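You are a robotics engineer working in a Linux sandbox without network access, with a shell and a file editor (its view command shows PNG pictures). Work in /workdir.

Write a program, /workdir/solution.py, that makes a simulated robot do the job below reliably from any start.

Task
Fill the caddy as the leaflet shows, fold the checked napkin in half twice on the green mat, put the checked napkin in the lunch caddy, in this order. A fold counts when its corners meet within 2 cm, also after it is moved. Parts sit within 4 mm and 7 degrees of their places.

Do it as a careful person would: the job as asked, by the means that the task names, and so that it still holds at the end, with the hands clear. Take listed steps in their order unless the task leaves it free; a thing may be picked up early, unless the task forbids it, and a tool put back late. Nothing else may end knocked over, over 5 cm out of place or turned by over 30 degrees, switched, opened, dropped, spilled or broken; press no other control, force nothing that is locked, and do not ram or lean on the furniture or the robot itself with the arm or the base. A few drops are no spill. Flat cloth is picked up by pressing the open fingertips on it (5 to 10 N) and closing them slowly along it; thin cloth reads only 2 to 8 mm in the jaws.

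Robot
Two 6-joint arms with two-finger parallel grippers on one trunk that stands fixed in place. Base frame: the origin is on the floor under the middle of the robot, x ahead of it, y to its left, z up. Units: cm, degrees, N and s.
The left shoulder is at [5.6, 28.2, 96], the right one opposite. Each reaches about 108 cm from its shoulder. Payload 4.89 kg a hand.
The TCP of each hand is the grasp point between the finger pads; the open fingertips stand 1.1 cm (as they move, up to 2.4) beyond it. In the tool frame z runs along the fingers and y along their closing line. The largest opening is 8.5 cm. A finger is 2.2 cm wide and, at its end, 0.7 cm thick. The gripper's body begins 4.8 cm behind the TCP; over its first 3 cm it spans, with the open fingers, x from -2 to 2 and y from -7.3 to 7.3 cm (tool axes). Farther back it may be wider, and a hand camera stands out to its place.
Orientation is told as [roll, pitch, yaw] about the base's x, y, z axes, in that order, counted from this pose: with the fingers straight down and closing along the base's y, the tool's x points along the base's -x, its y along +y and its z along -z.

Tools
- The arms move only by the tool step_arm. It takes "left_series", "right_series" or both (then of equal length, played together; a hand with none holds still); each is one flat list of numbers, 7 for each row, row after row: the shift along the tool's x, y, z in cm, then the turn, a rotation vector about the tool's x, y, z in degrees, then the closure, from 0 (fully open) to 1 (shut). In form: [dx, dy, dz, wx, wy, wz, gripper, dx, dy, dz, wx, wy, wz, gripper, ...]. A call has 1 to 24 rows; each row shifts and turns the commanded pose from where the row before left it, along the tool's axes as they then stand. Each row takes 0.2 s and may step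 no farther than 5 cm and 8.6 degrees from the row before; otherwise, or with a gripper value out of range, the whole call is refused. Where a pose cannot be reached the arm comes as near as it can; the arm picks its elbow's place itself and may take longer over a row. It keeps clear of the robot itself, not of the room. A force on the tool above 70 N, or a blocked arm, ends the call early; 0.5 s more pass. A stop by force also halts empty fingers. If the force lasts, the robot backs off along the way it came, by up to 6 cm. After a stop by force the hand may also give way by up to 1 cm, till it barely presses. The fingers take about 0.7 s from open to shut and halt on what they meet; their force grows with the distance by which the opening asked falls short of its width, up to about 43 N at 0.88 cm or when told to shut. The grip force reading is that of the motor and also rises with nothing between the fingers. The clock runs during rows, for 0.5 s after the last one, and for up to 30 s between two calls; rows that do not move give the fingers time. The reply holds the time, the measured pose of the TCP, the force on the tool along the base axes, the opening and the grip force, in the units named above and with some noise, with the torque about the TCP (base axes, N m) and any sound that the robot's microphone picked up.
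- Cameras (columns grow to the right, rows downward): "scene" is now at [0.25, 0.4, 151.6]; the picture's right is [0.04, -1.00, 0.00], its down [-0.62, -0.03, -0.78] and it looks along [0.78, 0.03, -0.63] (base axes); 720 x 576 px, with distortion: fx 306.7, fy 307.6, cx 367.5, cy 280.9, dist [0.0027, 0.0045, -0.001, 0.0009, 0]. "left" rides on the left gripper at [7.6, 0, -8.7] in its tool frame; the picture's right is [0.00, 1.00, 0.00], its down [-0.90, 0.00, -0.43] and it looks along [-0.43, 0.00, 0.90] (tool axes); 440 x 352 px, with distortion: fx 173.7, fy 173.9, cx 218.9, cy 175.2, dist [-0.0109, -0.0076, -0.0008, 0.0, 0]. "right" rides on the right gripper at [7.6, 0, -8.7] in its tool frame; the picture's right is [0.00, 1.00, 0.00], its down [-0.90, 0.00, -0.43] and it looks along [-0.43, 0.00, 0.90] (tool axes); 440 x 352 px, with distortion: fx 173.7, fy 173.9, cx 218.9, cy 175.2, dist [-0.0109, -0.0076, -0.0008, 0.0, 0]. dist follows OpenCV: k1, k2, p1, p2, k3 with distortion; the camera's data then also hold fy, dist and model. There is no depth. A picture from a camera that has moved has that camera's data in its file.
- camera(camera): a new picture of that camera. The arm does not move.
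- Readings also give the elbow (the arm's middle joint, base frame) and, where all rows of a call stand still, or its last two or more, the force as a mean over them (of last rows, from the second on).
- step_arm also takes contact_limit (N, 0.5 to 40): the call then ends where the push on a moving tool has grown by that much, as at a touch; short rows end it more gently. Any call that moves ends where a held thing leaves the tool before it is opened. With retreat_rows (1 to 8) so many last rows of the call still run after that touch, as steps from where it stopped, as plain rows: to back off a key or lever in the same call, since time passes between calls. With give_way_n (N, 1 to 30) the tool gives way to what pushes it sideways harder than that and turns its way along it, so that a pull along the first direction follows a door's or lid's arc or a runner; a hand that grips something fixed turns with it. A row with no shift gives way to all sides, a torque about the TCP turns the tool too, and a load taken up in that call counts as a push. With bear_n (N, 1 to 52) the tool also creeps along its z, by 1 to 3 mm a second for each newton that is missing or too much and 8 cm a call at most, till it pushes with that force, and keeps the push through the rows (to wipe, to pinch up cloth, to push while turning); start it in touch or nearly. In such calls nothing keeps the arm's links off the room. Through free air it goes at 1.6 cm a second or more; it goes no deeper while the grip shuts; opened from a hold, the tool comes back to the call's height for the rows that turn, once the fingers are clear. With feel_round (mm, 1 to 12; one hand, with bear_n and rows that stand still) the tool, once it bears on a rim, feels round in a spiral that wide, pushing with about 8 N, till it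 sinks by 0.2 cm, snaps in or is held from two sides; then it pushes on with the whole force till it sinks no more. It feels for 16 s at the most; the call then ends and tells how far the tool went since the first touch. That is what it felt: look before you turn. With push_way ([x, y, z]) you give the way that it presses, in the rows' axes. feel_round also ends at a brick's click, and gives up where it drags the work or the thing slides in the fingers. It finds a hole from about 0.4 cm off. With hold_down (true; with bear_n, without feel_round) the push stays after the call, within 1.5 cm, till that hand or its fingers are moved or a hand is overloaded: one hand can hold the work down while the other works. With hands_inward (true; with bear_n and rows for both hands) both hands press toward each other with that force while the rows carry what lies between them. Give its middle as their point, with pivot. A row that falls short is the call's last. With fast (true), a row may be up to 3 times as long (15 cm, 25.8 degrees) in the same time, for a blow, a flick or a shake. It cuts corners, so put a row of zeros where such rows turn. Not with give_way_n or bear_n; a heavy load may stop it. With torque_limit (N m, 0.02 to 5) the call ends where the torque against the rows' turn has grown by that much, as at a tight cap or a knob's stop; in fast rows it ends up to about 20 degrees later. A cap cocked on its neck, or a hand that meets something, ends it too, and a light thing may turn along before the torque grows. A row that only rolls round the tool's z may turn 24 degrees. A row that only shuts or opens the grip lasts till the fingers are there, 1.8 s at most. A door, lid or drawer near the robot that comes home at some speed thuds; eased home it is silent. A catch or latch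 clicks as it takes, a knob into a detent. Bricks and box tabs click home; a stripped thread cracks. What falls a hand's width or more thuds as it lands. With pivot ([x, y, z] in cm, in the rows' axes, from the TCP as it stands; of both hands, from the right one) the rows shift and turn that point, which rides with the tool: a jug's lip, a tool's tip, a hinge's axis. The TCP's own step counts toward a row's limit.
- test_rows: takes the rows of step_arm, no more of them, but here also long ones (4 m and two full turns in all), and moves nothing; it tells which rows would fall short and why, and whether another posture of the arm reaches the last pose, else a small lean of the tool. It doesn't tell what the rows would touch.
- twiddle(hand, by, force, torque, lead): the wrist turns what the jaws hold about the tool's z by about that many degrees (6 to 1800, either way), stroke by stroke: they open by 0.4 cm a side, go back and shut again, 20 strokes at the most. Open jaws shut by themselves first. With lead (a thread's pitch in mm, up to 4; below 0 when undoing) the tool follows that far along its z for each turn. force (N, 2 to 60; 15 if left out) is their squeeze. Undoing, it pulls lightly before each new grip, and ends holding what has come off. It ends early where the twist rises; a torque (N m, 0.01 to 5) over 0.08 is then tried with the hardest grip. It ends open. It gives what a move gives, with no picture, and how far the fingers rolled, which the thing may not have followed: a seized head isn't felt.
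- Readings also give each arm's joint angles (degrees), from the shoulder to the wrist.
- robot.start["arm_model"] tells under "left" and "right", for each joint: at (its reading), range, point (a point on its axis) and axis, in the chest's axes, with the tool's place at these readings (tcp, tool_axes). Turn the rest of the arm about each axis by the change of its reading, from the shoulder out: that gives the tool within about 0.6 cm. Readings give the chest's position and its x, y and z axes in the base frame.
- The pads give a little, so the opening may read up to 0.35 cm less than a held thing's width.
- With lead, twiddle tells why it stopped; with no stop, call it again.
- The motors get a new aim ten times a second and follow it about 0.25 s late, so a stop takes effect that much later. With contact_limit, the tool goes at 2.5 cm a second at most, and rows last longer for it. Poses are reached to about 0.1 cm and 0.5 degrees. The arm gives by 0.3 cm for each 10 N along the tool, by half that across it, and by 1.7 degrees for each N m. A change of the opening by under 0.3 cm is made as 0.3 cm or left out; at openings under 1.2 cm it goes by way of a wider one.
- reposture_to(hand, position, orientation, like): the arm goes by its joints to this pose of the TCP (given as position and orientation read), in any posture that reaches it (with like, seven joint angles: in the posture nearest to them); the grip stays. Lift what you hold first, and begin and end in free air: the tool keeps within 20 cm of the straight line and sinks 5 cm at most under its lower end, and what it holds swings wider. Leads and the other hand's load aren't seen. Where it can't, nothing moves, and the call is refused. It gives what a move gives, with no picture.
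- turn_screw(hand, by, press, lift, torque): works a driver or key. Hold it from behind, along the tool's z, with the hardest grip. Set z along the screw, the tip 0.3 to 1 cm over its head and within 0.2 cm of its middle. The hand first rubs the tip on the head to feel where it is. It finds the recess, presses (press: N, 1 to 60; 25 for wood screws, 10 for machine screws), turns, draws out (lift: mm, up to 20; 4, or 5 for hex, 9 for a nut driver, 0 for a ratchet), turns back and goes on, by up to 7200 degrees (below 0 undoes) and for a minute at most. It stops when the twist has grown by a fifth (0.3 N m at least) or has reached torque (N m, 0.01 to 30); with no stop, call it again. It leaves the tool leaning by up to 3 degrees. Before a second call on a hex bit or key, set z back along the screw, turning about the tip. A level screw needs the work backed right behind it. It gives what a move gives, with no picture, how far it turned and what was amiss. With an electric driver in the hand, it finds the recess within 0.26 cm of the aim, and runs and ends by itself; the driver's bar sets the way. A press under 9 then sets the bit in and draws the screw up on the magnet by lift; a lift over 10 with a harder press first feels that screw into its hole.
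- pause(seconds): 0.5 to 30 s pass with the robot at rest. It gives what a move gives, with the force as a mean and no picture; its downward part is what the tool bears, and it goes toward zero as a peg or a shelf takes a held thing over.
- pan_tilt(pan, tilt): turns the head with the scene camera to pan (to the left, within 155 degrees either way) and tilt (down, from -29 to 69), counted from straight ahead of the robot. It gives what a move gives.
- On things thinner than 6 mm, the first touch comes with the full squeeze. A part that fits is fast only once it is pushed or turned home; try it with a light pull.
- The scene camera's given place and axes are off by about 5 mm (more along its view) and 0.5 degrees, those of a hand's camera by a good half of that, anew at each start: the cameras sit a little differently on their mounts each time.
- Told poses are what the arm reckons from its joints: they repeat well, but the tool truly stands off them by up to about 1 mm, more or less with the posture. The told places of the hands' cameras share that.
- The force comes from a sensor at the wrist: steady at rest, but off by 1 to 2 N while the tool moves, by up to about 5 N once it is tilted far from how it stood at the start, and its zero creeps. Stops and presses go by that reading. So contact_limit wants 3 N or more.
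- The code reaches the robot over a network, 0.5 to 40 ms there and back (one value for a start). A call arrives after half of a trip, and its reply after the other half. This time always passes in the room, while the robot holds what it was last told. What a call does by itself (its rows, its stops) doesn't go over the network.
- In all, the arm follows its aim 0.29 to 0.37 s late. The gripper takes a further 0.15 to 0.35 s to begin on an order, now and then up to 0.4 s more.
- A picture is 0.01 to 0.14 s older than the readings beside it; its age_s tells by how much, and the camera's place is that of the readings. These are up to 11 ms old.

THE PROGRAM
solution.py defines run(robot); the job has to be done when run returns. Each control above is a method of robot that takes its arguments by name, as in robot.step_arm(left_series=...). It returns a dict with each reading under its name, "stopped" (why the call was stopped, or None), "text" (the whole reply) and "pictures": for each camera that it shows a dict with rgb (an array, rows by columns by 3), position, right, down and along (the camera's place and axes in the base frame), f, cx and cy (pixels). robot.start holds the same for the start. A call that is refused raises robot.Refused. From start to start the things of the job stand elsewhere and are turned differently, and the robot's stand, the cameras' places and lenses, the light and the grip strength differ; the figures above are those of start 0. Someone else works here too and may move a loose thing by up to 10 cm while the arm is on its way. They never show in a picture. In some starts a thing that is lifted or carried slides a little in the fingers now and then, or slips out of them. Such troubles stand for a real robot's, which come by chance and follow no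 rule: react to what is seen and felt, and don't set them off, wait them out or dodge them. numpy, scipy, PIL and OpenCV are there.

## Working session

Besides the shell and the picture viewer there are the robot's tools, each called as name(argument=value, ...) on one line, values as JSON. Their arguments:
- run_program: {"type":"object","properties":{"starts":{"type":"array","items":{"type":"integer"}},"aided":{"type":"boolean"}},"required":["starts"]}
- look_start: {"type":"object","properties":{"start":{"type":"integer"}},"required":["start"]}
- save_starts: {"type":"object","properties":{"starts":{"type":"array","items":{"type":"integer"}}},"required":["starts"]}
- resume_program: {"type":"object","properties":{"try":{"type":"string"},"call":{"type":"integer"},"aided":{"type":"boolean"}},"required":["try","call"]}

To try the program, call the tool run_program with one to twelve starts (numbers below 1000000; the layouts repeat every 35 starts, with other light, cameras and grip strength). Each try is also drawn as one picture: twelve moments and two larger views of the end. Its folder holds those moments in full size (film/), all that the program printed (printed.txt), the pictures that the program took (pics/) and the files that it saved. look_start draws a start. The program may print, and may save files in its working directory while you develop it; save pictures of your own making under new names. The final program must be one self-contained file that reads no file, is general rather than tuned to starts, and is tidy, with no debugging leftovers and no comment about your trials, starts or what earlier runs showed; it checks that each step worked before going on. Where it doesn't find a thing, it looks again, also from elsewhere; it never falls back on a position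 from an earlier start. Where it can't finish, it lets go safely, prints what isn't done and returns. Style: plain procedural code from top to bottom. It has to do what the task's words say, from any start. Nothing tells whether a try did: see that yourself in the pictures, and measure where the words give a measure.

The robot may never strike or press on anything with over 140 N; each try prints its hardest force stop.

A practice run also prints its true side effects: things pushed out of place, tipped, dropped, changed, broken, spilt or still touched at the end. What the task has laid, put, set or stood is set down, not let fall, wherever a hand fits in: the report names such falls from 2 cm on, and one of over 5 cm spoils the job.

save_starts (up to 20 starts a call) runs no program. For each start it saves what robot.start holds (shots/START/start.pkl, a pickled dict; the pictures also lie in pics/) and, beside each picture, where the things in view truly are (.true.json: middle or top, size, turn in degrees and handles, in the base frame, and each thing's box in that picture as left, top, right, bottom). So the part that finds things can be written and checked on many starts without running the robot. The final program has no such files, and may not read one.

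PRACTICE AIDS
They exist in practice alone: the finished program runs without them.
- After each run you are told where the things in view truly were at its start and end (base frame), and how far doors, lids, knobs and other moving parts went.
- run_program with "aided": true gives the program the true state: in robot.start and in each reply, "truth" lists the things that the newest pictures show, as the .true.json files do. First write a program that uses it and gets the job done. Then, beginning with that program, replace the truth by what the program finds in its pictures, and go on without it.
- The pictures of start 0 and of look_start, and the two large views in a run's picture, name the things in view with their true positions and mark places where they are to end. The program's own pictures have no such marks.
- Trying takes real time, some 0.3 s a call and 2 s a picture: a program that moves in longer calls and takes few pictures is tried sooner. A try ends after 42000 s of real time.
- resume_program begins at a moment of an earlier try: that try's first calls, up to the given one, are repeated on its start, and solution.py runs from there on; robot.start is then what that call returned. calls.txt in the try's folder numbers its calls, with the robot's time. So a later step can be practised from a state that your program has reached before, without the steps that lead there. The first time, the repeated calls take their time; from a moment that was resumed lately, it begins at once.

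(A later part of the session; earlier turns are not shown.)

```bash
cd /workdir && cat src/c_vision.py
```

```text
# ---------------------------------------------------------------- pictures

def eye_of(pic, mount=None):
    """The camera's true place and axes: the told ones, with the right camera's mount error taken out."""
    if mount is None:
        mount = state['mount'] if pic['name'] == 'right' else np.zeros(6)
    axes = np.array([pic['right'], pic['down'], pic['along']]).T
    return pic['position'] + axes @ mount[:3], axes @ turned(mount[3:], 1)


def project(pic, points, mount=None):
    """Pixels (column, row) of points; those behind the camera land outside the picture."""
    eye, axes = eye_of(pic, mount)
    seen = (np.asarray(points, float) - eye) @ axes
    x, y = np.moveaxis(np.clip(seen[..., :2] / np.maximum(seen[..., 2:], 1e-3), -1.8, 1.8), -1, 0)
    k1, k2, p1, p2, k3 = pic['dist']
    r = np.minimum(x * x + y * y, 3.0)
    grow = 1 + k1 * r + k2 * r ** 2 + k3 * r ** 3
    return np.stack([pic['cx'] + pic['f'] * (x * grow + 2 * p1 * x * y + p2 * (r + 2 * x * x)),
                     pic['cy'] + pic['fy'] * (y * grow + p1 * (r + 2 * y * y) + 2 * p2 * x * y)], -1)


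def pick(image, pixels):
    """The image's values at the nearest pixels, its border's for those outside."""
    return image[np.clip(np.rint(pixels[..., 1]), 0, image.shape[0] - 1).astype(int),
                 np.clip(np.rint(pixels[..., 0]), 0, image.shape[1] - 1).astype(int)]


def cover(mask, pixels, value=0):
    return cv2.fillConvexPoly(mask, cv2.convexHull(pixels.astype(np.int32)), value)


def colour_shares(pixels, ground, palette):
    """For each colour of a palette, how surely each pixel has it; the ground's colour sets the white balance."""
    logs = np.log((pixels + 6) / (ground + 6))
    spread = np.array([0.08, 0.1, 0.3], np.float32)
    shade = np.stack([logs[..., 0] - logs[..., 1], logs[..., 2] - logs[..., 1], logs.mean(-1)], -1) / spread
    misses = np.full((len(palette), *pixels.shape[:-1]), np.inf, np.float32)
    for miss, line in zip(misses, palette.values()):
        line = np.array(line, np.float32) / spread
        for first, step in zip(line, np.diff(line, axis=0)):
            along = np.clip((shade - first) @ step / (step @ step), 0, 1)
            np.minimum(miss, np.linalg.norm(shade - first - along[..., None] * step, axis=-1), out=miss)
    weights = np.exp(-2.5 * (misses - np.min(misses, axis=0)))
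    return dict(zip(palette, weights / weights.sum(0)))


def colours_in(pic):
    """For each colour, how surely each pixel of a picture has it."""
    rgb = cv2.GaussianBlur(pic['rgb'], (0, 0), 0.6)
    red, green, blue = np.moveaxis(rgb, -1, 0)
    greenish = (green > 1.03 * red) & (green > 1.1 * blue) & (green > 50)
    if greenish.mean() > 0.01:
        state['mat colour'] = np.median(rgb[greenish], axis=0)
    colours = colour_shares(rgb, state['mat colour'], COLOURS)
    if state['caddy'] is not None and state['seated'] < len(LEAFLET):
        tray = cover(0 * pic['free'], project(pic, on_caddy([(x, y, RIM) for x, y in TRAY])), 1) * pic['free'] > 0
        if tray.sum() > 2000:
            for name, share in colour_shares(rgb[tray], np.median(rgb[tray], axis=0), TRAY_COLOURS).items():
                colours[name][tray] = share
    return colours


def take(robot, hand='right'):
    """A new picture from a hand's camera, with its colours and a mask of the pixels that the hand leaves free."""
    pic = dict(robot.camera(camera=hand)['pictures'][hand], name=hand)
    pic['rgb'] = pic['rgb'].astype(np.float32)
    pic['free'] = np.pad(np.ones(np.subtract(pic['rgb'].shape[:2], 6), np.uint8), 3)
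    position, axes = measured(hand)
    balls = hand_balls(reading(hand, 'grip_width'))[:-5]
    centres = position + balls[:, :3] @ axes.T
    depths = (centres - pic['position']) @ pic['along']
    for pixel, radius in zip(project(pic, centres), balls[:, 3] * pic['f'] / depths):
        cv2.circle(pic['free'], tuple(int(v) for v in pixel), int(1.25 * radius + (4 if radius > 13 else 1)), 0, -1)
    pic['colours'] = colours_in(pic)
    return pic


def ring(foot, axis, height, radius, angles, toward=(1, 0.01, 0.01)):
    """Points round an axis; angles (radians) count from the side that faces the direction toward."""
    front = toward - axis * np.sum(toward * axis, axis=-1, keepdims=True)
    front = (front / np.linalg.norm(front, axis=-1, keepdims=True))[..., None, :]
    angles = np.asarray(angles, float)[:, None]
    side = np.cross(axis, front)
    return (foot + axis * height)[..., None, :] + radius * (np.cos(angles) * front + np.sin(angles) * side)


def free_of(pic, bodies):
    """The picture's mask of free pixels without those that these parts (kind, foot, axis) cover."""
    free = pic['free'].copy()
    for kind, foot, axis in bodies:
        part = PARTS[kind]
        ends = [ring(foot, axis, height, part['radius'] + 0.2, np.arange(12) * np.pi / 6)
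                for height in (0, part['height'])]
        cover(free, project(pic, np.concatenate(ends)))
    return free


def edge_strengths(pic, pixels, normals, reach):
    """How sharply the colour changes along each normal, in quarter pixels out to reach on both sides."""
    offsets = np.arange(-reach - 2, reach + 2.1, 0.25)
    spots = (pixels[:, None] + normals[:, None] * offsets[:, None]).astype(np.float32)
    values = cv2.remap(pic['rgb'], spots[..., 0], spots[..., 1], cv2.INTER_CUBIC)
    return np.linalg.norm(gaussian_filter1d(values, 2.5, axis=1, order=1), axis=2)[:, 8:-8]


def edge_pixels(pic, free, shape, values):
    """Where a shape's edges should show: pixels, normals and whether each is in free view."""
    pixels, ahead = shape(values, pic)
    along = (ahead - pixels) / np.maximum(np.linalg.norm(ahead - pixels, axis=1, keepdims=True), 1e-9)
    return pixels, along[:, ::-1] * [1, -1], pick(free, pixels) > 0


def search_edges(views, shape, values, spans, count=13):
    """The values, within spans of the given ones, that lay a shape's edges best on those in the views."""
    trials = np.stack(np.meshgrid(*[np.linspace(-span, span, count) for span in spans]), -1).reshape(-1, len(spans))
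    score = np.zeros(len(trials))
    for pic, free in views:
        pixels, normals, seen = edge_pixels(pic, free, shape, values)
        slopes = [((shape(values + nudge, pic)[0] - pixels) * normals).sum(1) / 0.01
                  for nudge in 0.01 * np.eye(len(values))]
        offsets = (trials @ slopes)[:, seen]
        if seen.any():
            reach = int(min(np.abs(offsets).max(), 40)) + 1
            strength = edge_strengths(pic, pixels[seen], normals[seen], reach)
            strength = cv2.GaussianBlur(strength / (strength + 2.5), (13, 1), 2)
            columns = np.clip(np.rint(4 * (offsets + reach)), 0, 8 * reach).astype(int)
            score += strength[np.arange(seen.sum()), columns].sum(1)
    return values + trials[score.argmax()]


def fit_edges(views, shape, values, spreads, reaches=(2.5, 1.5, 1.5)):
    """Fit a shape's values to the edges in views (picture, mask); also gives the share of its edges found."""
    start = values = np.array(values, float)
    for reach in reaches:
        targets, expected = [], 0
        for pic, free in views:
            pixels, normals, seen = edge_pixels(pic, free, shape, values)
            strength = edge_strengths(pic, pixels, normals, reach)
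            best = np.clip(strength.argmax(1), 1, strength.shape[1] - 2)
            before, peak, after = (strength[np.arange(len(best)), best + k] for k in (-1, 0, 1))
            fine = np.clip(0.5 * (before - after) / np.minimum(before - 2 * peak + after, -1e-6), -1, 1)
            found = seen & (peak >= before) & (peak >= after) & (peak > 1.0)
            targets.append((pic, pixels + normals * ((best + fine) / 4 - reach)[:, None], normals, found))
            expected += seen.sum()

        def misses(trial):
            return np.concatenate([((shape(trial, pic)[0] - spots) * normals).sum(1)[found]
                                   for pic, spots, normals, found in targets] + [0.3 * (trial - start) / spreads])

        fit = least_squares(misses, values, loss='cauchy', f_scale=0.4, max_nfev=12)
        values = fit.x
    return values, np.sum(np.abs(fit.fun[:-len(values)]) < 0.7) / max(expected, 20)


def table_grid(low, high, pitch, height=0.0):
    """Points on a level grid between two corners, so high over the mat."""
    x, y = np.meshgrid(np.arange(low[0], high[0], pitch), np.arange(low[1], high[1], pitch), indexing='ij')
    return np.stack([x, y, np.full(x.shape, state['table'] + height)], -1)


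# ---------------------------------------------------------------- the caddy

def on_caddy(points, pose=None):
    """Base frame places of points given in the caddy's frame; a pose is x, y, turn and the mat's height."""
    x, y, turn, table = (*state['caddy'], state['table']) if pose is None else pose
    return np.asarray(points, float) @ turned(UP, turn).T + [x, y, table]


def in_caddy(points):
    return (points - on_caddy([0, 0, 0])) @ turned(UP, state['caddy'][2])


def caddy_edges():
    """Points on the caddy's top edges, and points a little farther along those edges."""
    length, width = CADDY_HALF
    lines = [((length, -width, BLOCK_TOP), (length, width, BLOCK_TOP)),
             ((BLOCK_FRONT, -width + 1, BLOCK_TOP), (BLOCK_FRONT, width - 1, BLOCK_TOP))]
    lines += [((BLOCK_FRONT, y, BLOCK_TOP), (length, y, BLOCK_TOP)) for y in (-width, width)]
    both = []
    for ahead in (0, 0.003):
        shares = np.linspace(0.05, 0.95, 16)[:, None] + ahead
        points = [np.add(first, shares * np.subtract(second, first)) for first, second in lines]
        points += [ring(np.array([x, y, 0]), UP, BLOCK_TOP, radius, np.arange(28) * np.pi / 14 + ahead)
                   for x, y, radius in HOLES.values()]
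        both.append(np.concatenate(points))
    return np.array(both)


CADDY_EDGES = caddy_edges()


def caddy_shape(values, pic):
    return project(pic, on_caddy(CADDY_EDGES, (*values, state['table'])))


def spot_caddy(pic):
    """A rough pose of the caddy: a wooden rectangle of its size with the mat all round it."""
    grid = table_grid((45, -65), (125, 65), 0.5, BLOCK_TOP)
    pixels = project(pic, grid)
    colours = {name: pick(share * pic['free'], pixels) for name, share in pic['colours'].items()}
    wooden = colours['wood'] + colours['orange'] + 0.5 * (colours['grey'] + colours['yellow']) - colours['mat']
    offsets = np.stack(np.meshgrid(*[np.arange(-25, 25.1, 0.5)] * 2, indexing='ij'), -1)
    best = (0.0, None)
    for turn in range(-30, 31, 3):
        beyond = (np.abs(offsets @ turned(UP, turn)[:2, :2]) - CADDY_HALF).max(-1)
        inside, outside = (beyond < 0) & (beyond > -4), (beyond > 0) & (beyond < 4)
        score = cv2.filter2D(wooden.astype(np.float32), -1, inside / inside.sum() - outside / outside.sum(),
                             borderType=cv2.BORDER_CONSTANT)
        if score.max() > best[0]:
            best = (score.max(), np.array([*grid.reshape(-1, 3)[score.argmax(), :2], turn]))
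    log('spot_caddy', best)  #DBG
    return best[1] if best[0] > 0.7 else None


def calibrate(pics):
    """From several views of the caddy, learn the right camera's mount error and the mat's height."""
    def shape(values, pic):
        return project(pic, on_caddy(CADDY_EDGES, values[:4]), values[4:])

    start = [*state['caddy'], state['table'], *state['mount']]
    values, share = fit_edges([(pic, pic['free']) for pic in pics], shape, start,
                              [2, 2, 5, 2, 0.3, 0.3, 0.3, 0.4, 0.4, 0.4], reaches=(6, 4, 3, 2, 1.5, 1.5))
    log('calibrate', values, share)  #DBG
    if share > 0.6:
        state.update(caddy=values[:3], table=values[3], mount=values[4:])
    return share > 0.6


def track_caddy(pic, bodies, spans=(0.6, 0.6, 1.5)):
    """Bring the caddy's pose up to date from one picture; False if it isn't near where it was."""
    views = [(pic, free_of(pic, bodies))]
    start = search_edges(views, caddy_shape, state['caddy'], spans)
    values, share = fit_edges(views, caddy_shape, start, [0.3, 0.3, 0.5])
    log('track', values, share)  #DBG
    if share > 0.5:
        state['caddy'] = values
    return share > 0.5


# ---------------------------------------------------------------- the parts

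def seat_of(hole, level):
    return on_caddy([*HOLES[hole][:2], level])


def depth_of(level):
    """How deep a part whose foot stands so high is sunk in the block, or in the cup under it."""
    return BLOCK_TOP - FLOOR if level == FLOOR else 0.9


def seated_bodies():
    return [(kind, seat_of(hole, level), UP) for kind, hole, level in LEAFLET[:state['seated']]]


def known_bodies(but=None):
    """The seated parts and the loose ones, but for the loose one with this index."""
    return seated_bodies() + [body for index, body in enumerate(state['loose']) if index != but]


def middle_of(kind, foot, axis):
    return foot + axis * PARTS[kind]['height'] / 2


def part_outline(pic, kind, foot, axis, sunk=0.0):
    """Points on the edges of a part, sunk so deep in a hole, and a little farther along; hidden ones out of sight."""
    part, toward = PARTS[kind], eye_of(pic)[0] - foot
    front = unit(toward - axis * (toward @ axis))
    flank = np.arccos(min(part['radius'] / (toward @ front), 0.9))
    spots = [(height, radius, side * angle, 0, 0.01, *whence) for height, radius, first, last, whence in part['rings']
             for angle in np.radians(np.linspace(first, last, 6)) for side in (-1, 1)]
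    spots += [(height, radius, side * flank, 0.01, 0, *ALWAYS) for low, high, radius in part['sides']
              for height in np.arange(low, high, 0.5) for side in (-1, 1)]
    height, radius, angle, rise, turn, low, high = np.array([spot for spot in spots if spot[0] >= sunk]).T[..., None]
    height, angle = np.array([height, height + rise]), np.array([angle, angle + turn])
    points = foot + height * axis + radius * (np.cos(angle) * front + np.sin(angle) * np.cross(axis, front))
    return np.where((low < toward @ axis) & (toward @ axis <= high), points, foot + 1000 * np.array(pic['right']))


def colour_score(views, kind, feet, axis):
    """How well the colours in the views agree with a part of this kind at each of the feet, up to 1."""
    part = PARTS[kind]
    total, weight = 0.0, 0.0
    for pic, free in views:
        toward = eye_of(pic)[0] - feet
        slant = np.linalg.norm(np.cross(toward, axis), axis=-1) - part['radius']
        trust = np.clip(2.5 * slant / np.linalg.norm(toward, axis=-1), 0, 1) * 20 / np.linalg.norm(toward, axis=-1)
        height, radius, body = part['patches'][1]
        probes = [(*patch, (-0.7, 0, 0.7), 1 / 12) for patch in part['patches']]
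        probes += [(height, radius + 0.7, body, (-1.6, 1.6), -0.2), (-0.9, radius, body, (-0.4, 0.4), -0.1)]
        for height, radius, colour, angles, worth in probes:
            pixels = project(pic, ring(feet, axis, height, radius, angles, toward))
            seen = pick(free, pixels) * trust[..., None]
            total = total + worth * (seen * pick(pic['colours'][colour], pixels)).sum(-1)
            weight = weight + max(worth, 0) * seen.sum(-1)
    return total / np.maximum(weight, 0.4)


def fit_standing(views, kind, foot, span=0.8, sunk=0.0):
    """Refine where an upright part stands; also gives the share of its edges found."""
    def shape(values, pic):
        return project(pic, part_outline(pic, kind, np.array([*values, foot[2]]), UP, sunk))

    values, share = fit_edges(views, shape, search_edges(views, shape, foot[:2], (span, span)), [1, 1])
    return np.array([*values, foot[2]]), share


def fit_held(pic, kind, foot, axis, margin):
    """The foot and axis of a held part; it has slid or swung between the pads if that fits better by margin."""
    position, axes = measured('right')

    def pose(values):
        swing = turned(axes[:, 1], values[1])
        return position + swing @ (foot + values[0] * axis - position), swing @ axis

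    def shape(values, pic):
        return project(pic, part_outline(pic, kind, *pose(values)))

    views = [(pic, pic['free'])]
    unmoved = fit_edges(views, shape, [0, 0], [0.01, 0.1])[1]
    starts = [search_edges(views, shape, np.array([slide, 0]), (0.9, 15), 25) for slide in (-0.2, -1.8)]
    fits = [fit_edges(views, shape, start, [0.3, 3]) for start in [np.zeros(2)] + starts]
    values, share = max(fits, key=lambda fit: fit[1])
    log('held', kind, unmoved, values, share)  #DBG
    return pose(values) if share > max(unmoved + margin, 0.4) else (foot, axis)


def resting_height(points):
    """How high over the mat a thing at these places rests: on the mat, in the tray or on the block."""
    local = in_caddy(points)
    within = (np.abs(local[..., :2]) < CADDY_HALF).all(-1)
    return within * np.where(local[..., 0] > BLOCK_FRONT, BLOCK_TOP, FLOOR)


def views_of(pics, foot, bodies):
    """The pictures with masks of what the hand, the caddy's walls and these other parts leave in view of a part."""
    (length, width), views = CADDY_HALF, []
    for pic in pics:
        free = free_of(pic, [body for body in bodies if 1.0 < np.linalg.norm(body[1][:2] - foot[:2]) and
                             np.linalg.norm(body[1] - pic['position']) < np.linalg.norm(foot - pic['position'])])
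        eye, place = in_caddy(pic['position']), in_caddy(foot)
        for across, wall in ((0, [(-length, 0.8 - length), (-width, width)]),
                             (1, [(-length, BLOCK_FRONT), (-width, 0.8 - width)]),
                             (1, [(-length, BLOCK_FRONT), (width - 0.8, width)])):
            if (eye[across] > np.mean(wall[across])) != (place[across] > np.mean(wall[across])):
                cover(free, project(pic, on_caddy(list(itertools.product(*wall, (0, RIM + 0.15))))))
        views.append((pic, free))
    return views


def lacking(bodies):
    """The kind of each part that is neither seated nor among these bodies."""
    wanted, kinds = ([entry[0] for entry in entries] for entries in (LEAFLET[state['seated']:], bodies))
    return [kind for index, kind in enumerate(wanted) if wanted[:index].count(kind) >= kinds.count(kind)]


def gap_between(body, other):
    """Roughly how far apart two parts are; below zero if they would overlap."""
    cores, radii = [], [PARTS[some[0]]['radius'] for some in (body, other)]
    for (kind, foot, axis), radius in zip((body, other), radii):
        cores.append(foot + axis * np.linspace(radius, PARTS[kind]['height'] - radius, 5)[:, None])
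    return np.linalg.norm(cores[0][:, None] - cores[1], axis=2).min() - sum(radii)


def crowded(body, others):
    return any(gap_between(body, other) < -0.6 for other in others)


def search_grid(pitch):
    """The places where a loose part may be, at the height on which it would rest."""
    grid = table_grid(state['caddy'][:2] - [23, 40], state['caddy'][:2] + [28, 50], pitch)
    return grid + UP * resting_height(grid)[..., None]


def find_standing(pics):
    """The parts (kind, foot, axis) that are not known yet and plainly stand upright in the pictures."""
    grid, wanted, known = search_grid(0.5), lacking(state['loose']), known_bodies()
    views = [(pic, pic['free']) for pic in pics]
    candidates = []
    for kind in set(wanted):
        score = colour_score(views, kind, grid, UP)
        for _, foot, _ in known:
            score[np.linalg.norm(grid[..., :2] - foot[:2], axis=-1) < 3] = 0
        for _ in range(wanted.count(kind) + 3):
            rough = grid.reshape(-1, 3)[score.argmax()]
            if score.max() > 0.35:
                foot, share = fit_standing(views, kind, rough)
                candidates.append((share * colour_score(views, kind, foot, UP), (kind, foot, UP)))
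            score[np.linalg.norm(grid - rough, axis=-1) < 2.5] = 0
    found = []
    for worth, body in sorted(candidates, key=lambda candidate: -candidate[0]):
        if worth > 0.2: log('  cand', *body[:2], worth, 'TAKEN' * bool(worth > 0.38 and body[0] in lacking(state['loose'] + found) and not crowded(body, found + known)))  #DBG
        if worth > 0.38 and body[0] in lacking(state['loose'] + found) and not crowded(body, found + known):
            found.append(body)
    return found


# ---------------------------------------------------------------- parts that have fallen

def suspects(views, earlier, kind):
    """Places, the likeliest first, that show a part's colour in these views and did not in the earlier ones."""
    _, radius, colour = PARTS[kind]['patches'][0]
    grid = search_grid(0.4) + UP * radius
    shares = [sum(pick(pic['colours'][colour] * free, project(pic, grid)) for pic, free in some) /
              np.maximum(sum(pick(free, project(pic, grid)) for pic, free in some), 1.5) for some in (views, earlier)]
    score = cv2.GaussianBlur(shares[0] - shares[1], (0, 0), 2.5)
    places = []
    while len(places) < 3 and score.max() > 0.12:
        places.append(grid.reshape(-1, 3)[score.argmax()])
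        log('  suspect', kind, places[-1], score.max())  #DBG
        score[np.linalg.norm(grid - places[-1], axis=-1) < 4.5] = 0
    return places


def edge_directions(pic):
    """For each pixel, how much the edges around it face each way: the three numbers of a structure tensor."""
    across, down = (cv2.Sobel(pic['rgb'], cv2.CV_32F, *order) / 8 for order in ((1, 0), (0, 1)))
    tensor = np.stack([(across * across).sum(2), (across * down).sum(2), (down * down).sum(2)], -1)
    return cv2.GaussianBlur(tensor / (tensor[..., :1] + tensor[..., 2:] + 60), (0, 0), 1.5)


def edge_score(views, directions, kind, feet, axis):
    """How well the edges in the views agree with a part at each of the feet, which lie near each other."""
    total, weight = 0.0, 0.0
    for (pic, free), tensor in zip(views, directions):
        outline = part_outline(pic, kind, feet.mean(0), axis)
        x, y = np.diff(project(pic, outline), axis=0)[0].T
        facing = np.stack([y * y - x * x / 2, -3 * x * y, x * x - y * y / 2], -1) / (x * x + y * y + 1e-12)[:, None]
        pixels = project(pic, outline[0] + (feet - feet.mean(0))[:, None])
        total = total + (pick(free, pixels) * (pick(tensor, pixels) * facing).sum(-1)).sum(-1)
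        weight = weight + pick(free, pixels).sum(-1)
    return total / np.maximum(weight, 60)


def seam_shows(views, kind, foot, axis):
    """From -1 to 1: how much more sharply a part's colour changes where its cap begins than at its other end."""
    part, sharpness = PARTS[kind], np.full(2, 1e-4)
    if 'seam' not in part:
        return 0.0
    heights = part['seam'] + np.linspace(-0.7, 0.7, 29)
    for pic, free in views:
        toward = eye_of(pic)[0] - middle_of(kind, foot, axis)
        pixels = project(pic, [[ring(foot, axis, height, part['radius'], np.linspace(-0.7, 0.7, 15), toward)
                                for height in end] for end in (heights, part['height'] - heights)]).astype(np.float32)
        if pick(free, pixels).all():
            profiles = [cv2.remap(pic['rgb'], *end.transpose(2, 0, 1), cv2.INTER_CUBIC).mean(1) for end in pixels]
            bends = gaussian_filter1d(np.log(np.maximum(profiles, 0) + 6), 2, axis=1, order=2)[:, 5:-5]
            sharpness += np.linalg.norm(bends, axis=2).max(1) * np.linalg.norm(np.cross(unit(toward), axis)) ** 2
    return (sharpness[0] - sharpness[1]) / sharpness.sum()


def fit_fallen(views, kind, middle, axis):
    """Refine the foot and axis of a part that lies or leans; also gives the share of its edges found."""
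    across = unit(np.cross(axis, [0.001, 0, 1]))

    def pose(values):
        leaned = unit(axis + values[3] * across + values[4] * np.cross(across, axis))
        return middle + values[:3] - leaned * PARTS[kind]['height'] / 2, leaned

    def shape(values, pic):
        return project(pic, part_outline(pic, kind, *pose(values)))

    start = search_edges(views, shape, np.zeros(5), (0.45, 0.45, 0.3, 0.15, 0.15), 7)
    values, share = fit_edges(views, shape, start, [1, 1, 0.5, 0.3, 0.3])
    return (*pose(values), share)


def rough_poses(views, kind, place):
    """For each of many axes, upright first: how well a part near a place agrees with the views, its foot, the axis."""
    part, poses = PARTS[kind], []
    directions = [edge_directions(pic) for pic, _ in views]
    grid = table_grid(place - part['height'] / 2, place + part['height'] / 2, 0.4).reshape(-1, 3)
    grid = np.vstack([grid + UP * (resting_height(grid)[:, None] + raised) for raised in (0, 0.6, -0.6, 1.5, 3)])
    for tilt in (0, 22, 45, 68, 90, 112, 180):
        for yaw in np.linspace(0, 360, max(round(24 * np.sin(np.radians(tilt))), 1), endpoint=False):
            axis = turned(UP, yaw) @ turned([0, 1, 0], tilt) @ UP
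            rise = part['radius'] * np.hypot(*axis[:2]) + part['height'] / 2 * abs(axis[2])
            feet = grid + UP * rise - axis * part['height'] / 2
            colour = colour_score(views, kind, feet, axis)
            likely = np.argsort(-colour)[:400]
            score = np.maximum(colour[likely] + 0.4, 0) * edge_score(views, directions, kind, feet[likely], axis)
            poses.append((score.max(), feet[likely[score.argmax()]], axis))
    return poses


def fit_anyhow(views, kind, place):
    """How well, at best, a part that stands, leans or lies near a place fits the views; and its kind, foot and axis."""
    (_, foot, _), *fallen = rough_poses(views, kind, place)
    foot, share = fit_standing(views, kind, np.array([*foot[:2], state['table'] + resting_height(foot)]))
    fits = [(foot, UP, share + 0.1)]
    for _, foot, axis in sorted(fallen, key=lambda pose: -pose[0])[:6]:
        both = [fit_fallen(views, kind, middle_of(kind, foot, axis), way) for way in (axis, -axis)]
        log('    both', [(middle_of(kind, *fit[:2]), fit[1], fit[2], colour_score(views, kind, *fit[:2]), seam_shows(views, kind, *fit[:2])) for fit in both])  #DBG
        fit = max(both, key=lambda fit: fit[2] + 0.3 * seam_shows(views, kind, *fit[:2]))
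        if fit[1][2] < 0.98:
            fits.append(fit)
    return max([(share * np.sqrt(max(colour_score(views, kind, foot, axis), 0)), (kind, foot, axis))
                for foot, axis, share in fits if not crowded((kind, foot, axis), known_bodies())],
               key=lambda fit: fit[0], default=(0, None))
```

```bash
cd /workdir && cat src/d_fill.py
```

```text
# ---------------------------------------------------------------- filling the caddy

def part_posts(kind, foot, axis):
    """Upright cylinders (x, y, radius, top) that stand for a part."""
    part, slant = PARTS[kind], np.hypot(*axis[:2])
    inset = 0.6 * part['radius'] * slant
    centres = foot + axis * np.linspace(inset, part['height'] - inset, 2 + int(4 * slant))[:, None]
    return [(x, y, part['radius'], z + part['radius'] * slant) for x, y, z in centres]


def posts_of(bodies):
    """Upright cylinders that stand for the caddy and these parts."""
    length, width = CADDY_HALF - 0.4
    wall = [(x, y, RIM) for x in np.arange(-length, BLOCK_FRONT, 1) for y in (-width, width)]
    wall += [(-length, y, RIM) for y in np.arange(-width, width, 1)]
    wall += [(BLOCK_FRONT + 0.5, y, BLOCK_TOP) for y in np.arange(-width, width, 1)]
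    block = itertools.product(np.linspace(BLOCK_FRONT + 2, length - 1.6, 4), np.linspace(-9.3, 9.3, 7), [BLOCK_TOP])
    posts = [(x, y, 0.5, top) for x, y, top in on_caddy(wall)] + [(x, y, 2, top) for x, y, top in on_caddy(list(block))]
    return np.array(posts + [post for body in bodies for post in part_posts(*body)])


def room_for(body, posts):
    """The least gap, seen from above, between a part and posts."""
    own = np.array(part_posts(*body))[:, None]
    return (np.linalg.norm(own[..., :2] - posts[:, :2], axis=2) - own[..., 2] - posts[:, 2]).min()


def look_from(robot, place, tilt, heading):
    """A picture from the right hand at a place in the caddy's frame."""
    travel(robot, 'right', on_caddy(place), hand_axes(tilt, heading + state['caddy'][2]), WIDE)
    return take(robot)


def find_caddy(robot):
    """Look over the table, from one place after another, till the caddy is found."""
    for y in (-13, -35, 10, 30) * 2:
        state['caddy'] = None
        travel(robot, 'right', [74, y, state['table'] + 30], hand_axes(5))
        pic = take(robot)
        state['caddy'] = spot_caddy(pic)
        if state['caddy'] is not None and track_caddy(pic, seated_bodies(), (1.5, 1.5, 3)):
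            return
    raise GiveUp('the caddy is nowhere to be seen')


def learn_camera(robot):
    """Calibrate the right camera on the caddy's holes; gives the first picture taken, which overlooks the caddy."""
    views = [OVERVIEW, ((6, 0, 20), 18, 0), ((9, -7, 17), 25, -55), ((10, 0, 15), 38, 5), ((8, 6, 17), 25, 70)]
    for _ in range(3):
        find_caddy(robot)
        pics = [look_from(robot, *view) for view in views]
        if calibrate(pics) and all(track_caddy(pic, []) for pic in pics[:2]):
            return pics[0]
    raise GiveUp("the caddy's holes can't be made out")


def find_fallen(robot, pics, kind):
    """Look closely wherever a missing part's colour has newly turned up; gives a list of that part, if it is found."""
    known = known_bodies()
    views = [(pic, free_of(pic, known)) for pic in pics]
    for place in suspects(views, state['first views'] or [(pics[0], 0 * pics[0]['free'])], kind):
        close = []
        for way in ((-0.5, 0), (-0.1, 0.55), (-0.1, -0.55)):
            travel(robot, 'right', *viewing_pose('right', place[:2], 26, way), WIDE)
            close.append(take(robot))
        views = views_of(close, place, known)
        worth, body = fit_anyhow(views, kind, place)
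        log('CLOSE', kind, place, '->', *((middle_of(*body), body[2]) if body else (place * 0, UP)), float(worth))  #DBG
        if worth > 0.33 and kind == max(lacking(state['loose']), key=lambda some: colour_score(views, some, *body[1:])):
            return [body]
    return []


def survey(robot, overview=None):
    """Find the parts that are still to be seated, from more and more places."""
    state['loose'] = []
    pics = [overview or look_from(robot, *OVERVIEW)]
    if not track_caddy(pics[0], seated_bodies()):
        find_caddy(robot)
        pics = [look_from(robot, *OVERVIEW)]
    rounds = [[((-8, -20, 22), 18, 10), ((-8, 18, 22), 22, 25)],
              [((-16, 24, 20), 15, -10), ((-16, 0, 20), 15, 0), ((-16, -26, 20), 15, 10)],
              [((4, -24, 20), 25, 10), ((4, 22, 20), 35, 20)]]
    for views in rounds:
        pics += [look_from(robot, *view) for view in views]
        state['loose'] += find_standing(pics)
        for kind in lacking(state['loose']):
            state['loose'] += find_fallen(robot, pics, kind)
        if not lacking(state['loose']):
            break
    state['first views'] = state['first views'] or [(pic, free_of(pic, state['loose'])) for pic in pics]
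    report_loose()  #DBG


def plan_grasp(index, seat):
    """How much room there is, at best, to pick and to seat a loose part, and the tilt and headings for that."""
    kind, foot, axis = state['loose'][index]
    part, plans = PARTS[kind], [(0.0, None)]
    around_seat = posts_of([body for body in seated_bodies() if np.linalg.norm(body[1][:2] - seat[:2]) > 1])
    around_foot = posts_of(known_bodies(but=index))

    def options(place, tilt, headings, slack, posts):
        grasp, top = place + UP * part['hold'], np.array([*place[:2], state['table'] + part['hold'] + 11.5])
        return [(clearance(grasp, axes, 2 * part['radius'] + slack, posts), heading)
                for heading in headings for axes in [hand_axes(tilt, heading)]
                if min(spare_reach('right', grasp, axes), spare_reach('right', top, axes)) > 0.8]

    for tilt in (20, 26, 32, 38) if axis[2] == 1 else ():
        seat_room, seat_heading = max(options(seat, tilt, range(-50, 66, 5), 0.9, around_seat), default=(-1, 0),
                                      key=lambda option: min(option[0], 1.2) - 0.002 * abs(option[1] - 10))
        for room, heading in options(foot, tilt, range(-80, 111, 5), 1.8, around_foot):
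            worth = min(seat_room, room, 1.2) + 0.2 * min(room, 2) - 0.002 * abs(heading - seat_heading)
            plans.append((worth - 0.008 * (tilt - 20) - 0.1, (index, tilt, heading, seat_heading)))
    return max(plans, key=lambda plan: plan[0])


def still_there(pic, index, span):
    """Where a loose part stands by this picture, or None if it isn't at its place any more."""
    kind, foot, axis = state['loose'][index]
    views = views_of([pic], foot, known_bodies())
    foot, share = fit_standing(views, kind, foot, span)
    colour = colour_score(views, kind, foot, axis)
    log('there', kind, foot - state['loose'][index][1], share, colour)  #DBG
    return foot if share > 0.35 and colour > 0.12 and share + colour > 0.7 else None


def others_moved(pic, index):
    """Whether a part near the one to be picked has left the place where the picture should show it."""
    for kind, foot, axis in state['loose']:
        if 1 < np.linalg.norm(foot - state['loose'][index][1]) < 18:
            views = views_of([pic], foot, known_bodies())
            pixels = project(pic, np.vstack([ring(foot, axis, height, PARTS[kind]['radius'], np.arange(6))
                                             for height in np.linspace(0, PARTS[kind]['height'], 5)]))
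            oblique = np.linalg.norm(foot[:2] - pic['position'][:2]) > 9
            if oblique and pick(views[0][1], pixels).mean() > 0.9 and colour_score(views, kind, foot, axis) < 0.15:
                log('OTHER MOVED', kind, foot)  #DBG
                return True
    return False


def holding(kind):
    return reading('right', 'grip_width') > 2 * PARTS[kind]['radius'] - 0.55 and reading('right', 'gripper_force') > 5


def pick_up(robot, index, axes):
    """Grasp a loose part; gives its foot and axis in the tool's frame, or None if it wasn't there to grasp."""
    kind, foot, _ = state['loose'][index]
    part = PARTS[kind]
    travel(robot, 'right', [*foot[:2], state['table'] + part['hold'] + 10.5], axes, 2 * part['radius'] + 1.8)
    pic = take(robot)
    foot = still_there(pic, index, 0.8)
    if foot is None or others_moved(pic, index):
        return None
    for _ in range(2):
        state['loose'][index] = (kind, foot, UP)
        if move(robot, {'right': [(foot + UP * part['hold'], axes)]}, step=1.0, contact_limit=10):
            return None
        foot = still_there(take(robot), index, 0.5)
        if foot is None:
            return None
        if np.linalg.norm(foot + UP * part['hold'] - measured('right')[0]) < 0.35:
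            break
    set_jaws(robot, ['right'], [2 * part['radius'] - 0.7])
    log('grip', reading('right', 'grip_width'), reading('right', 'gripper_force'))  #DBG
    if not holding(kind):
        set_jaws(robot, ['right'], [2 * part['radius'] + 1.8])
        return None
    del state['loose'][index]
    position, axes = measured('right')
    return (axes.T @ (foot - position)) * [1, 0, 1], axes.T @ UP


def lean_of(grasp):
    """How far the fingers lean while they hold upright a part that has this foot and axis in the tool's frame."""
    return np.degrees(np.arctan2(-grasp[1][0], -grasp[1][2]))


def carrying_pose(grasp, foot, heading):
    """The hand's pose that holds a part upright at foot."""
    axes = hand_axes(lean_of(grasp), heading)
    return foot - axes @ grasp[0], axes


def held_pose(grasp):
    position, axes = measured('right')
    return position + axes @ grasp[0], axes @ grasp[1]


def carry(robot, kind, grasp, goal, heading):
    """Lift the held part and bring it over goal by the way that lets it stay lowest; False if it was lost."""
    foot = held_pose(grasp)[0]
    start = np.array([*foot[:2], bearing(np.cross(measured('right')[1][:, 1], UP))])
    end = np.array([*goal[:2], heading])
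    posts, width = posts_of(known_bodies()), state['width']['right'] + 0.7
    bends = on_caddy([(x, y, 0) for x in (-13, -6, 1) for y in (-16, -8, 0, 8, 16)])
    best = (np.inf, None, None)
    for bend in [(start + end) / 2] + [np.array([x, y, (start[2] + heading) / 2]) for x, y, _ in bends]:
        way = np.vstack([np.linspace(start, bend, 10), np.linspace(bend, end, 10)])
        gaps = np.linalg.norm(way[:, None, :2] - posts[:, :2], axis=2).min(0) - posts[:, 2] - PARTS[kind]['radius']
        height = max(posts[gaps < 1.5, 3].max(initial=0) + 2.6, goal[2] + 1.5, foot[2])
        toll = 0.04 * np.linalg.norm(np.diff(way[:, :2], axis=0), axis=1).sum()
        while height + toll < best[0]:
            if all(clearance(*carrying_pose(grasp, np.array([x, y, height]), turn), width, posts) > 1
                   for x, y, turn in way):
                best = (height + toll, height, bend)
            height += 0.5
    route = [carrying_pose(grasp, np.array([x, y, best[1]]), turn) for x, y, turn in (start, best[2], end)]
    log('carry', kind, 'height', best[1] - state['table'], 'bend', best[2])  #DBG
    lost = move(robot, {'right': route[:1]}, step=1.5, rest=0) or move(robot, {'right': route[1:]}, step=2.5, rest=2)
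    return not lost and holding(kind)


def lower(robot, grasp, goal, heading, depth):
    """Lower the held part toward goal, the last depth by touch; gives how far short of goal it stopped."""
    over = carrying_pose(grasp, goal + UP * (depth + 0.6), heading)
    move(robot, {'right': [over]}, step=1.5, contact_limit=6)
    if np.linalg.norm(measured('right')[0] - over[0]) < 0.5:
        if np.linalg.norm((measured('right')[0] - over[0])[:2]) > 0.06:
            move(robot, {'right': [over]}, rest=0)
        move(robot, {'right': [carrying_pose(grasp, goal - UP * 0.5, heading)]}, step=0.25, rest=0, contact_limit=5)
    return held_pose(grasp)[0][2] - goal[2]


def release(robot, kind):
    set_jaws(robot, ['right'], [2 * PARTS[kind]['radius'] + 0.9])
    position, axes = measured('right')
    move(robot, {'right': [within_reach('right', [*position[:2], state['table'] + 17], axes)]}, step=2.5, rest=2)


def resting_pose(kind, grasp, spot, heading, upright):
    """The hand's pose that has the held part stand or lie on a spot."""
    if upright:
        return carrying_pose(grasp, spot, heading)
    axes = hand_axes(lean_of(grasp) - 90 * np.sign(lean_of(grasp)), heading)
    return spot + UP * PARTS[kind]['radius'] - axes @ middle_of(kind, *grasp), axes


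def can_rest(kind, grasp, upright):
    """Whether a part held like this can be stood, or laid, without the hand leaning too far or meeting the mat."""
    position, axes = resting_pose(kind, grasp, np.zeros(3), 0, upright)
    lean, spare = (64, 0.5) if upright else (52, -0.5)
    return -axes[2, 2] > np.cos(np.radians(lean)) and position[2] > underside(axes, 2 * PARTS[kind]['radius']) + spare


def plan_rest(kind, grasp):
    """The roomiest pose in which to let go of a held part: upright, or else lying so that it can be stood up next."""
    radius, posts, plans = PARTS[kind]['radius'], posts_of(known_bodies()), [(0.0, None)]
    spots = on_caddy([(x, y, 0) for x in range(-13, 1, 3) for y in (-22, -19, -16, -4, 0, 4, *range(16, 32, 3))])
    spots += UP * resting_height(spots)[:, None]
    ways = [upright for upright in (True, False) if can_rest(kind, grasp, upright)]
    for spot, heading, upright in itertools.product(spots, range(-110, 151, 10), ways):
        poses = [resting_pose(kind, grasp, spot, heading, upright)]
        if not upright:
            poses.append((spot + UP * (radius + 0.8), hand_axes(-30 * np.sign(lean_of(grasp)), heading)))
        if all(comfortable(*pose, UP * 12) for pose in poses):
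            body = (kind, poses[0][0] + poses[0][1] @ grasp[0], poses[0][1] @ grasp[1])
            room = min(room_for(body, posts), *(clearance(*pose, 2 * radius + 1.8, posts) for pose in poses))
            apart = min([6] + [gap_between(body, other) for other in state['loose']])
            if room > 0.3:
                worth = 3 * upright + min(room, 2.5) + 0.1 * apart + 0.3 * resting_height(spot)
                plans.append((worth - 0.002 * abs(heading - 20), poses[0]))
    log('rest', kind, 'ways', ways, 'lean', lean_of(grasp), len(plans), *[(w, p and (p[0], bearing(np.cross(p[1][:, 1], UP)))) for w, p in [max(plans, key=lambda plan: plan[0])]])  #DBG
    return max(plans, key=lambda plan: plan[0])[1]


def set_aside(robot, kind, grasp):
    """Set the held part down on a free place, or where it is if there is none."""
    here, here_axes = measured('right')
    position, axes = plan_rest(kind, grasp) or (None, None)
    touched = False
    if position is not None:
        high = state['table'] + 17
        heading = np.mean([(bearing(np.cross(some[:, 1], UP)) + 160) % 360 - 160 for some in (here_axes, axes)])
        route = [([*here[:2], high], here_axes), ([*(here + position)[:2] / 2, high], hand_axes(0, heading)),
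                 ([*position[:2], high], axes), (position + UP * 7, axes)]
        if not move(robot, {'right': [within_reach('right', *pose) for pose in route]}, step=2.0):
            touched = move(robot, {'right': [(position + UP * 1.2, axes)]}, step=1.0, contact_limit=6)
    if holding(kind) and not touched:
        shift(robot, ['right'], UP * (state['table'] + 1 - measured('right')[0][2]), step=0.25, rest=0, contact_limit=4)
    note(robot, 'set down')  #DBG
    release(robot, kind)


def plan_lift(body, posts):
    """The pose and opening that grasp a fallen part across its axis, at best so that it can be stood up; or None."""
    kind, foot, axis = body
    part, plans = PARTS[kind], [(-np.inf, None)]
    across, floor = 2 * part['radius'], state['table'] + resting_height(middle_of(*body))
    headings = [heading for heading in range(-110, 151, 4) if abs(hand_axes(0, heading)[:, 1] @ axis) < 0.036]
    headings = headings[::len(headings) // 12 + 1]
    for heading, tilt, roll in itertools.product(headings, range(-45, 46, 5), range(-24, 25, 8)):
        axes = turned(axis, roll) @ hand_axes(tilt, heading)
        upward = unit(UP - axes[:, 1] * axes[2, 1])
        for along, width in itertools.product((0.3, 1.5, -1.2), (across + 1.8, across + 0.9)):
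            aim = middle_of(*body) + axis * along
            back = max(floor + 0.25 + max(underside(axes, width), underside(axes, across)) - aim[2], 0) / -axes[2, 2]
            position = aim - back * axes[:, 2]
            grasp = (axes.T @ (foot - position), axes.T @ axis)
            nearest = (grasp[0] + grasp[1] * [[0], [part['height']]])[:, 2].min() - part['radius'] * abs(grasp[1][0])
            if back > tip_depth(across) - 0.5 or nearest < -4.4 or not comfortable(position, axes, upward * 12):
                continue
            room = min(clearance(position + upward * rise, axes, width, posts) for rise in (0, 4))
            stands = can_rest(kind, grasp, True)
            if room > 0.15 and (stands or can_rest(kind, grasp, False)):
                worth = min(room, 0.7) + stands * (0.9 - 0.005 * abs(lean_of(grasp))) + 0.2 * width
                plans.append((worth - 0.01 * abs(roll) - 0.1 * abs(along) - 0.002 * abs(tilt), (position, axes, width)))
    return max(plans, key=lambda plan: plan[0])[1]


def lift_fallen(robot, index, position, axes, width):
    """Grasp a fallen part and set it down on a free place."""
    kind, foot, axis = state['loose'].pop(index)
    log('LIFT', kind, position, 'heading', bearing(np.cross(axes[:, 1], UP)), 'z', axes[:, 2], 'y', axes[:, 1], width)  #DBG
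    travel(robot, 'right', position + 12 * unit(UP - axes[:, 1] * axes[2, 1]), axes, width)
    move(robot, {'right': [(position, axes)]}, step=1.0, contact_limit=8)
    note(robot, 'at it'); peek(robot, 'right')  #DBG
    if np.linalg.norm(measured('right')[0] - position) < 0.6:
        set_jaws(robot, ['right'], [2 * PARTS[kind]['radius'] - 0.7])
    if not holding(kind):
        return release(robot, kind)
    position, axes = measured('right')
    held_axis = unit(axes.T @ axis * [1, 0, 1])
    held_middle = axes.T @ (middle_of(kind, foot, axis) - position) * [1, 0, 1]
    set_aside(robot, kind, (held_middle - held_axis * PARTS[kind]['height'] / 2, held_axis))


def roll_clear(robot, body, posts):
    """Roll a lying part under the shut fingertips to where it can be grasped; False if there is no such place."""
    kind, foot, axis = body
    top = middle_of(*body) + UP * PARTS[kind]['radius']
    axes = hand_axes(0, (bearing(axis) + 160) % 180 - 70)
    position = tip_pose(top, axes)[0]
    if abs(axis[2]) > 0.2 or clearance(position, axes, 0, posts) < 0 or spare_reach('right', position, axes) < 1:
        return False
    for way in (axes[:, 0], -axes[:, 0]):
        rolled = (kind, foot + 2.2 * way, axis)
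        if room_for((kind, foot + way, axis), posts) > 0 and room_for(rolled, posts) > 0 and plan_lift(rolled, posts):
            log('ROLL', kind, way)  #DBG
            travel(robot, 'right', position + UP * 11, axes, 0)
            for start in (position, position + 1.1 * way):
                move(robot, {'right': [(start + UP * 1.0, axes)]}, step=1.0, contact_limit=6)
                shift(robot, ['right'], UP * -1.5, step=0.2, rest=0, contact_limit=3)
                shift(robot, ['right'], 2.2 * way, step=0.25, rest=2, bear_n=4)
                note(robot, 'rolled'); peek(robot, 'right')  #DBG
                shift(robot, ['right'], UP * 1.0, step=0.5)
            return True
    return False


def shift_part(robot, index):
    """Move a loose part to a free place, standing it up if it has fallen; False if it can't be got at."""
    body, posts = state['loose'][index], posts_of(known_bodies(but=index))
    if body[2][2] < 1:
        plan = plan_lift(body, posts)
        if plan is None:
            return roll_clear(robot, body, posts)
        lift_fallen(robot, index, *plan)
    else:
        plan = plan_grasp(index, on_caddy([-6, 0, FLOOR]))[1]
        grasp = plan and pick_up(robot, index, hand_axes(*plan[1:3]))
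        if grasp:
            set_aside(robot, body[0], grasp)
    return plan is not None


def clear_up(robot, wanted):
    """Make one of these loose parts fit to be picked: shift it, or else the nearest part that is in its way."""
    gaps = [min((gap_between(body, other) for other in wanted), default=np.inf) for body in state['loose']]
    for index in np.argsort(gaps):
        if gaps[index] < 5 and shift_part(robot, index):
            break


def insert(robot, grasp, heading, kind, hole, level):
    """Put the held part in its place; True once it has gone all the way down and has been let go."""
    depth = depth_of(level)
    ahead = turned(UP, heading)[:, 0]
    arrived = carry(robot, kind, grasp, seat_of(hole, level) + UP * (depth + 1.0), heading)
    for nudge, margin in ((0, 0.2), (0, 0.05), (0.2, 1), (-0.2, 1), (0.4, 1), (-0.4, 1)) if arrived else ():
        pic = take(robot)
        pose = fit_held(pic, kind, *held_pose(grasp), margin)
        if not track_caddy(pic, seated_bodies() + [(kind, *pose)]):
            break
        position, axes = measured('right')
        grasp = (axes.T @ (pose[0] - position), axes.T @ pose[1])
        seat = seat_of(hole, level) + nudge * ahead
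        if spare_reach('right', *carrying_pose(grasp, seat + UP * (depth + 1.5), heading)) < 0.3:
            break
        short = lower(robot, grasp, seat, heading, depth)
        log('lowered', kind, 'short', short, reading('right', 'force'), reading('right', 'grip_width'))  #DBG
        if short < 0.4 * depth + 0.1 or not holding(kind):
            release(robot, kind)
            return True
        shift(robot, ['right'], UP * 1.5, step=1.0, rest=2)
    if holding(kind):
        set_aside(robot, kind, grasp)
    return False


def sits_right(pic, kind, hole, level):
    """Whether the picture shows a part at its place in the caddy."""
    seat = seat_of(hole, level)
    foot, share = fit_standing(views_of([pic], seat, seated_bodies()), kind, seat, 0.2, depth_of(level))
    height, radius, colour = PARTS[kind]['patches'][-1]
    top = ring(seat, UP, height, radius, np.linspace(-0.7, 0.7, 7), pic['position'] - seat)
    coloured = pick(pic['colours'][colour], project(pic, top)).mean()
    log('sits', kind, foot - seat, share, coloured)  #DBG
    return share > 0.38 and coloured > 0.1 and np.linalg.norm(foot - seat) < 0.45


def seat_part(robot, kind, hole, level):
    """Pick a part of this kind and put it in its place; True once it is seen to sit there."""
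    step = (kind, hole, level)
    for _ in range(9):
        plans = [plan_grasp(index, seat_of(hole, level))
                 for index, body in enumerate(state['loose']) if body[0] == kind]
        plan = max(plans, key=lambda option: option[0], default=(0, None))[1]
        log('PLAN', kind, plan and (state['loose'][plan[0]][1], plan[1:]))  #DBG
        if plan is None:
            clear_up(robot, [body for body in state['loose'] if body[0] == kind])
        else:
            index, tilt, heading, seat_heading = plan
            grasp = pick_up(robot, index, hand_axes(tilt, heading))
            if grasp and insert(robot, grasp, seat_heading, *step) and sits_right(take(robot), *step):
                return True
        robot.pause(seconds=2)  # a part that has dropped must be at rest to be measured
        log('RETRY', kind)  #DBG
        survey(robot)
        seat = seat_of(hole, level)
        elsewhere = [body for body in state['loose'] if np.linalg.norm((middle_of(*body) - seat)[:2]) > 1.5]
        if kind in lacking(elsewhere) and sits_right(look_from(robot, (*HOLES[hole][:2], 18), 25, 10), *step):
            state['loose'] = elsewhere
            return True
    return False


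def fill_caddy(robot):
    """Seat the parts in the leaflet's order; True if all of them sit."""
    survey(robot, learn_camera(robot))
    while state['seated'] < len(LEAFLET) and seat_part(robot, *LEAFLET[state['seated']]):
        state['seated'] += 1
    return state['seated'] == len(LEAFLET)
```

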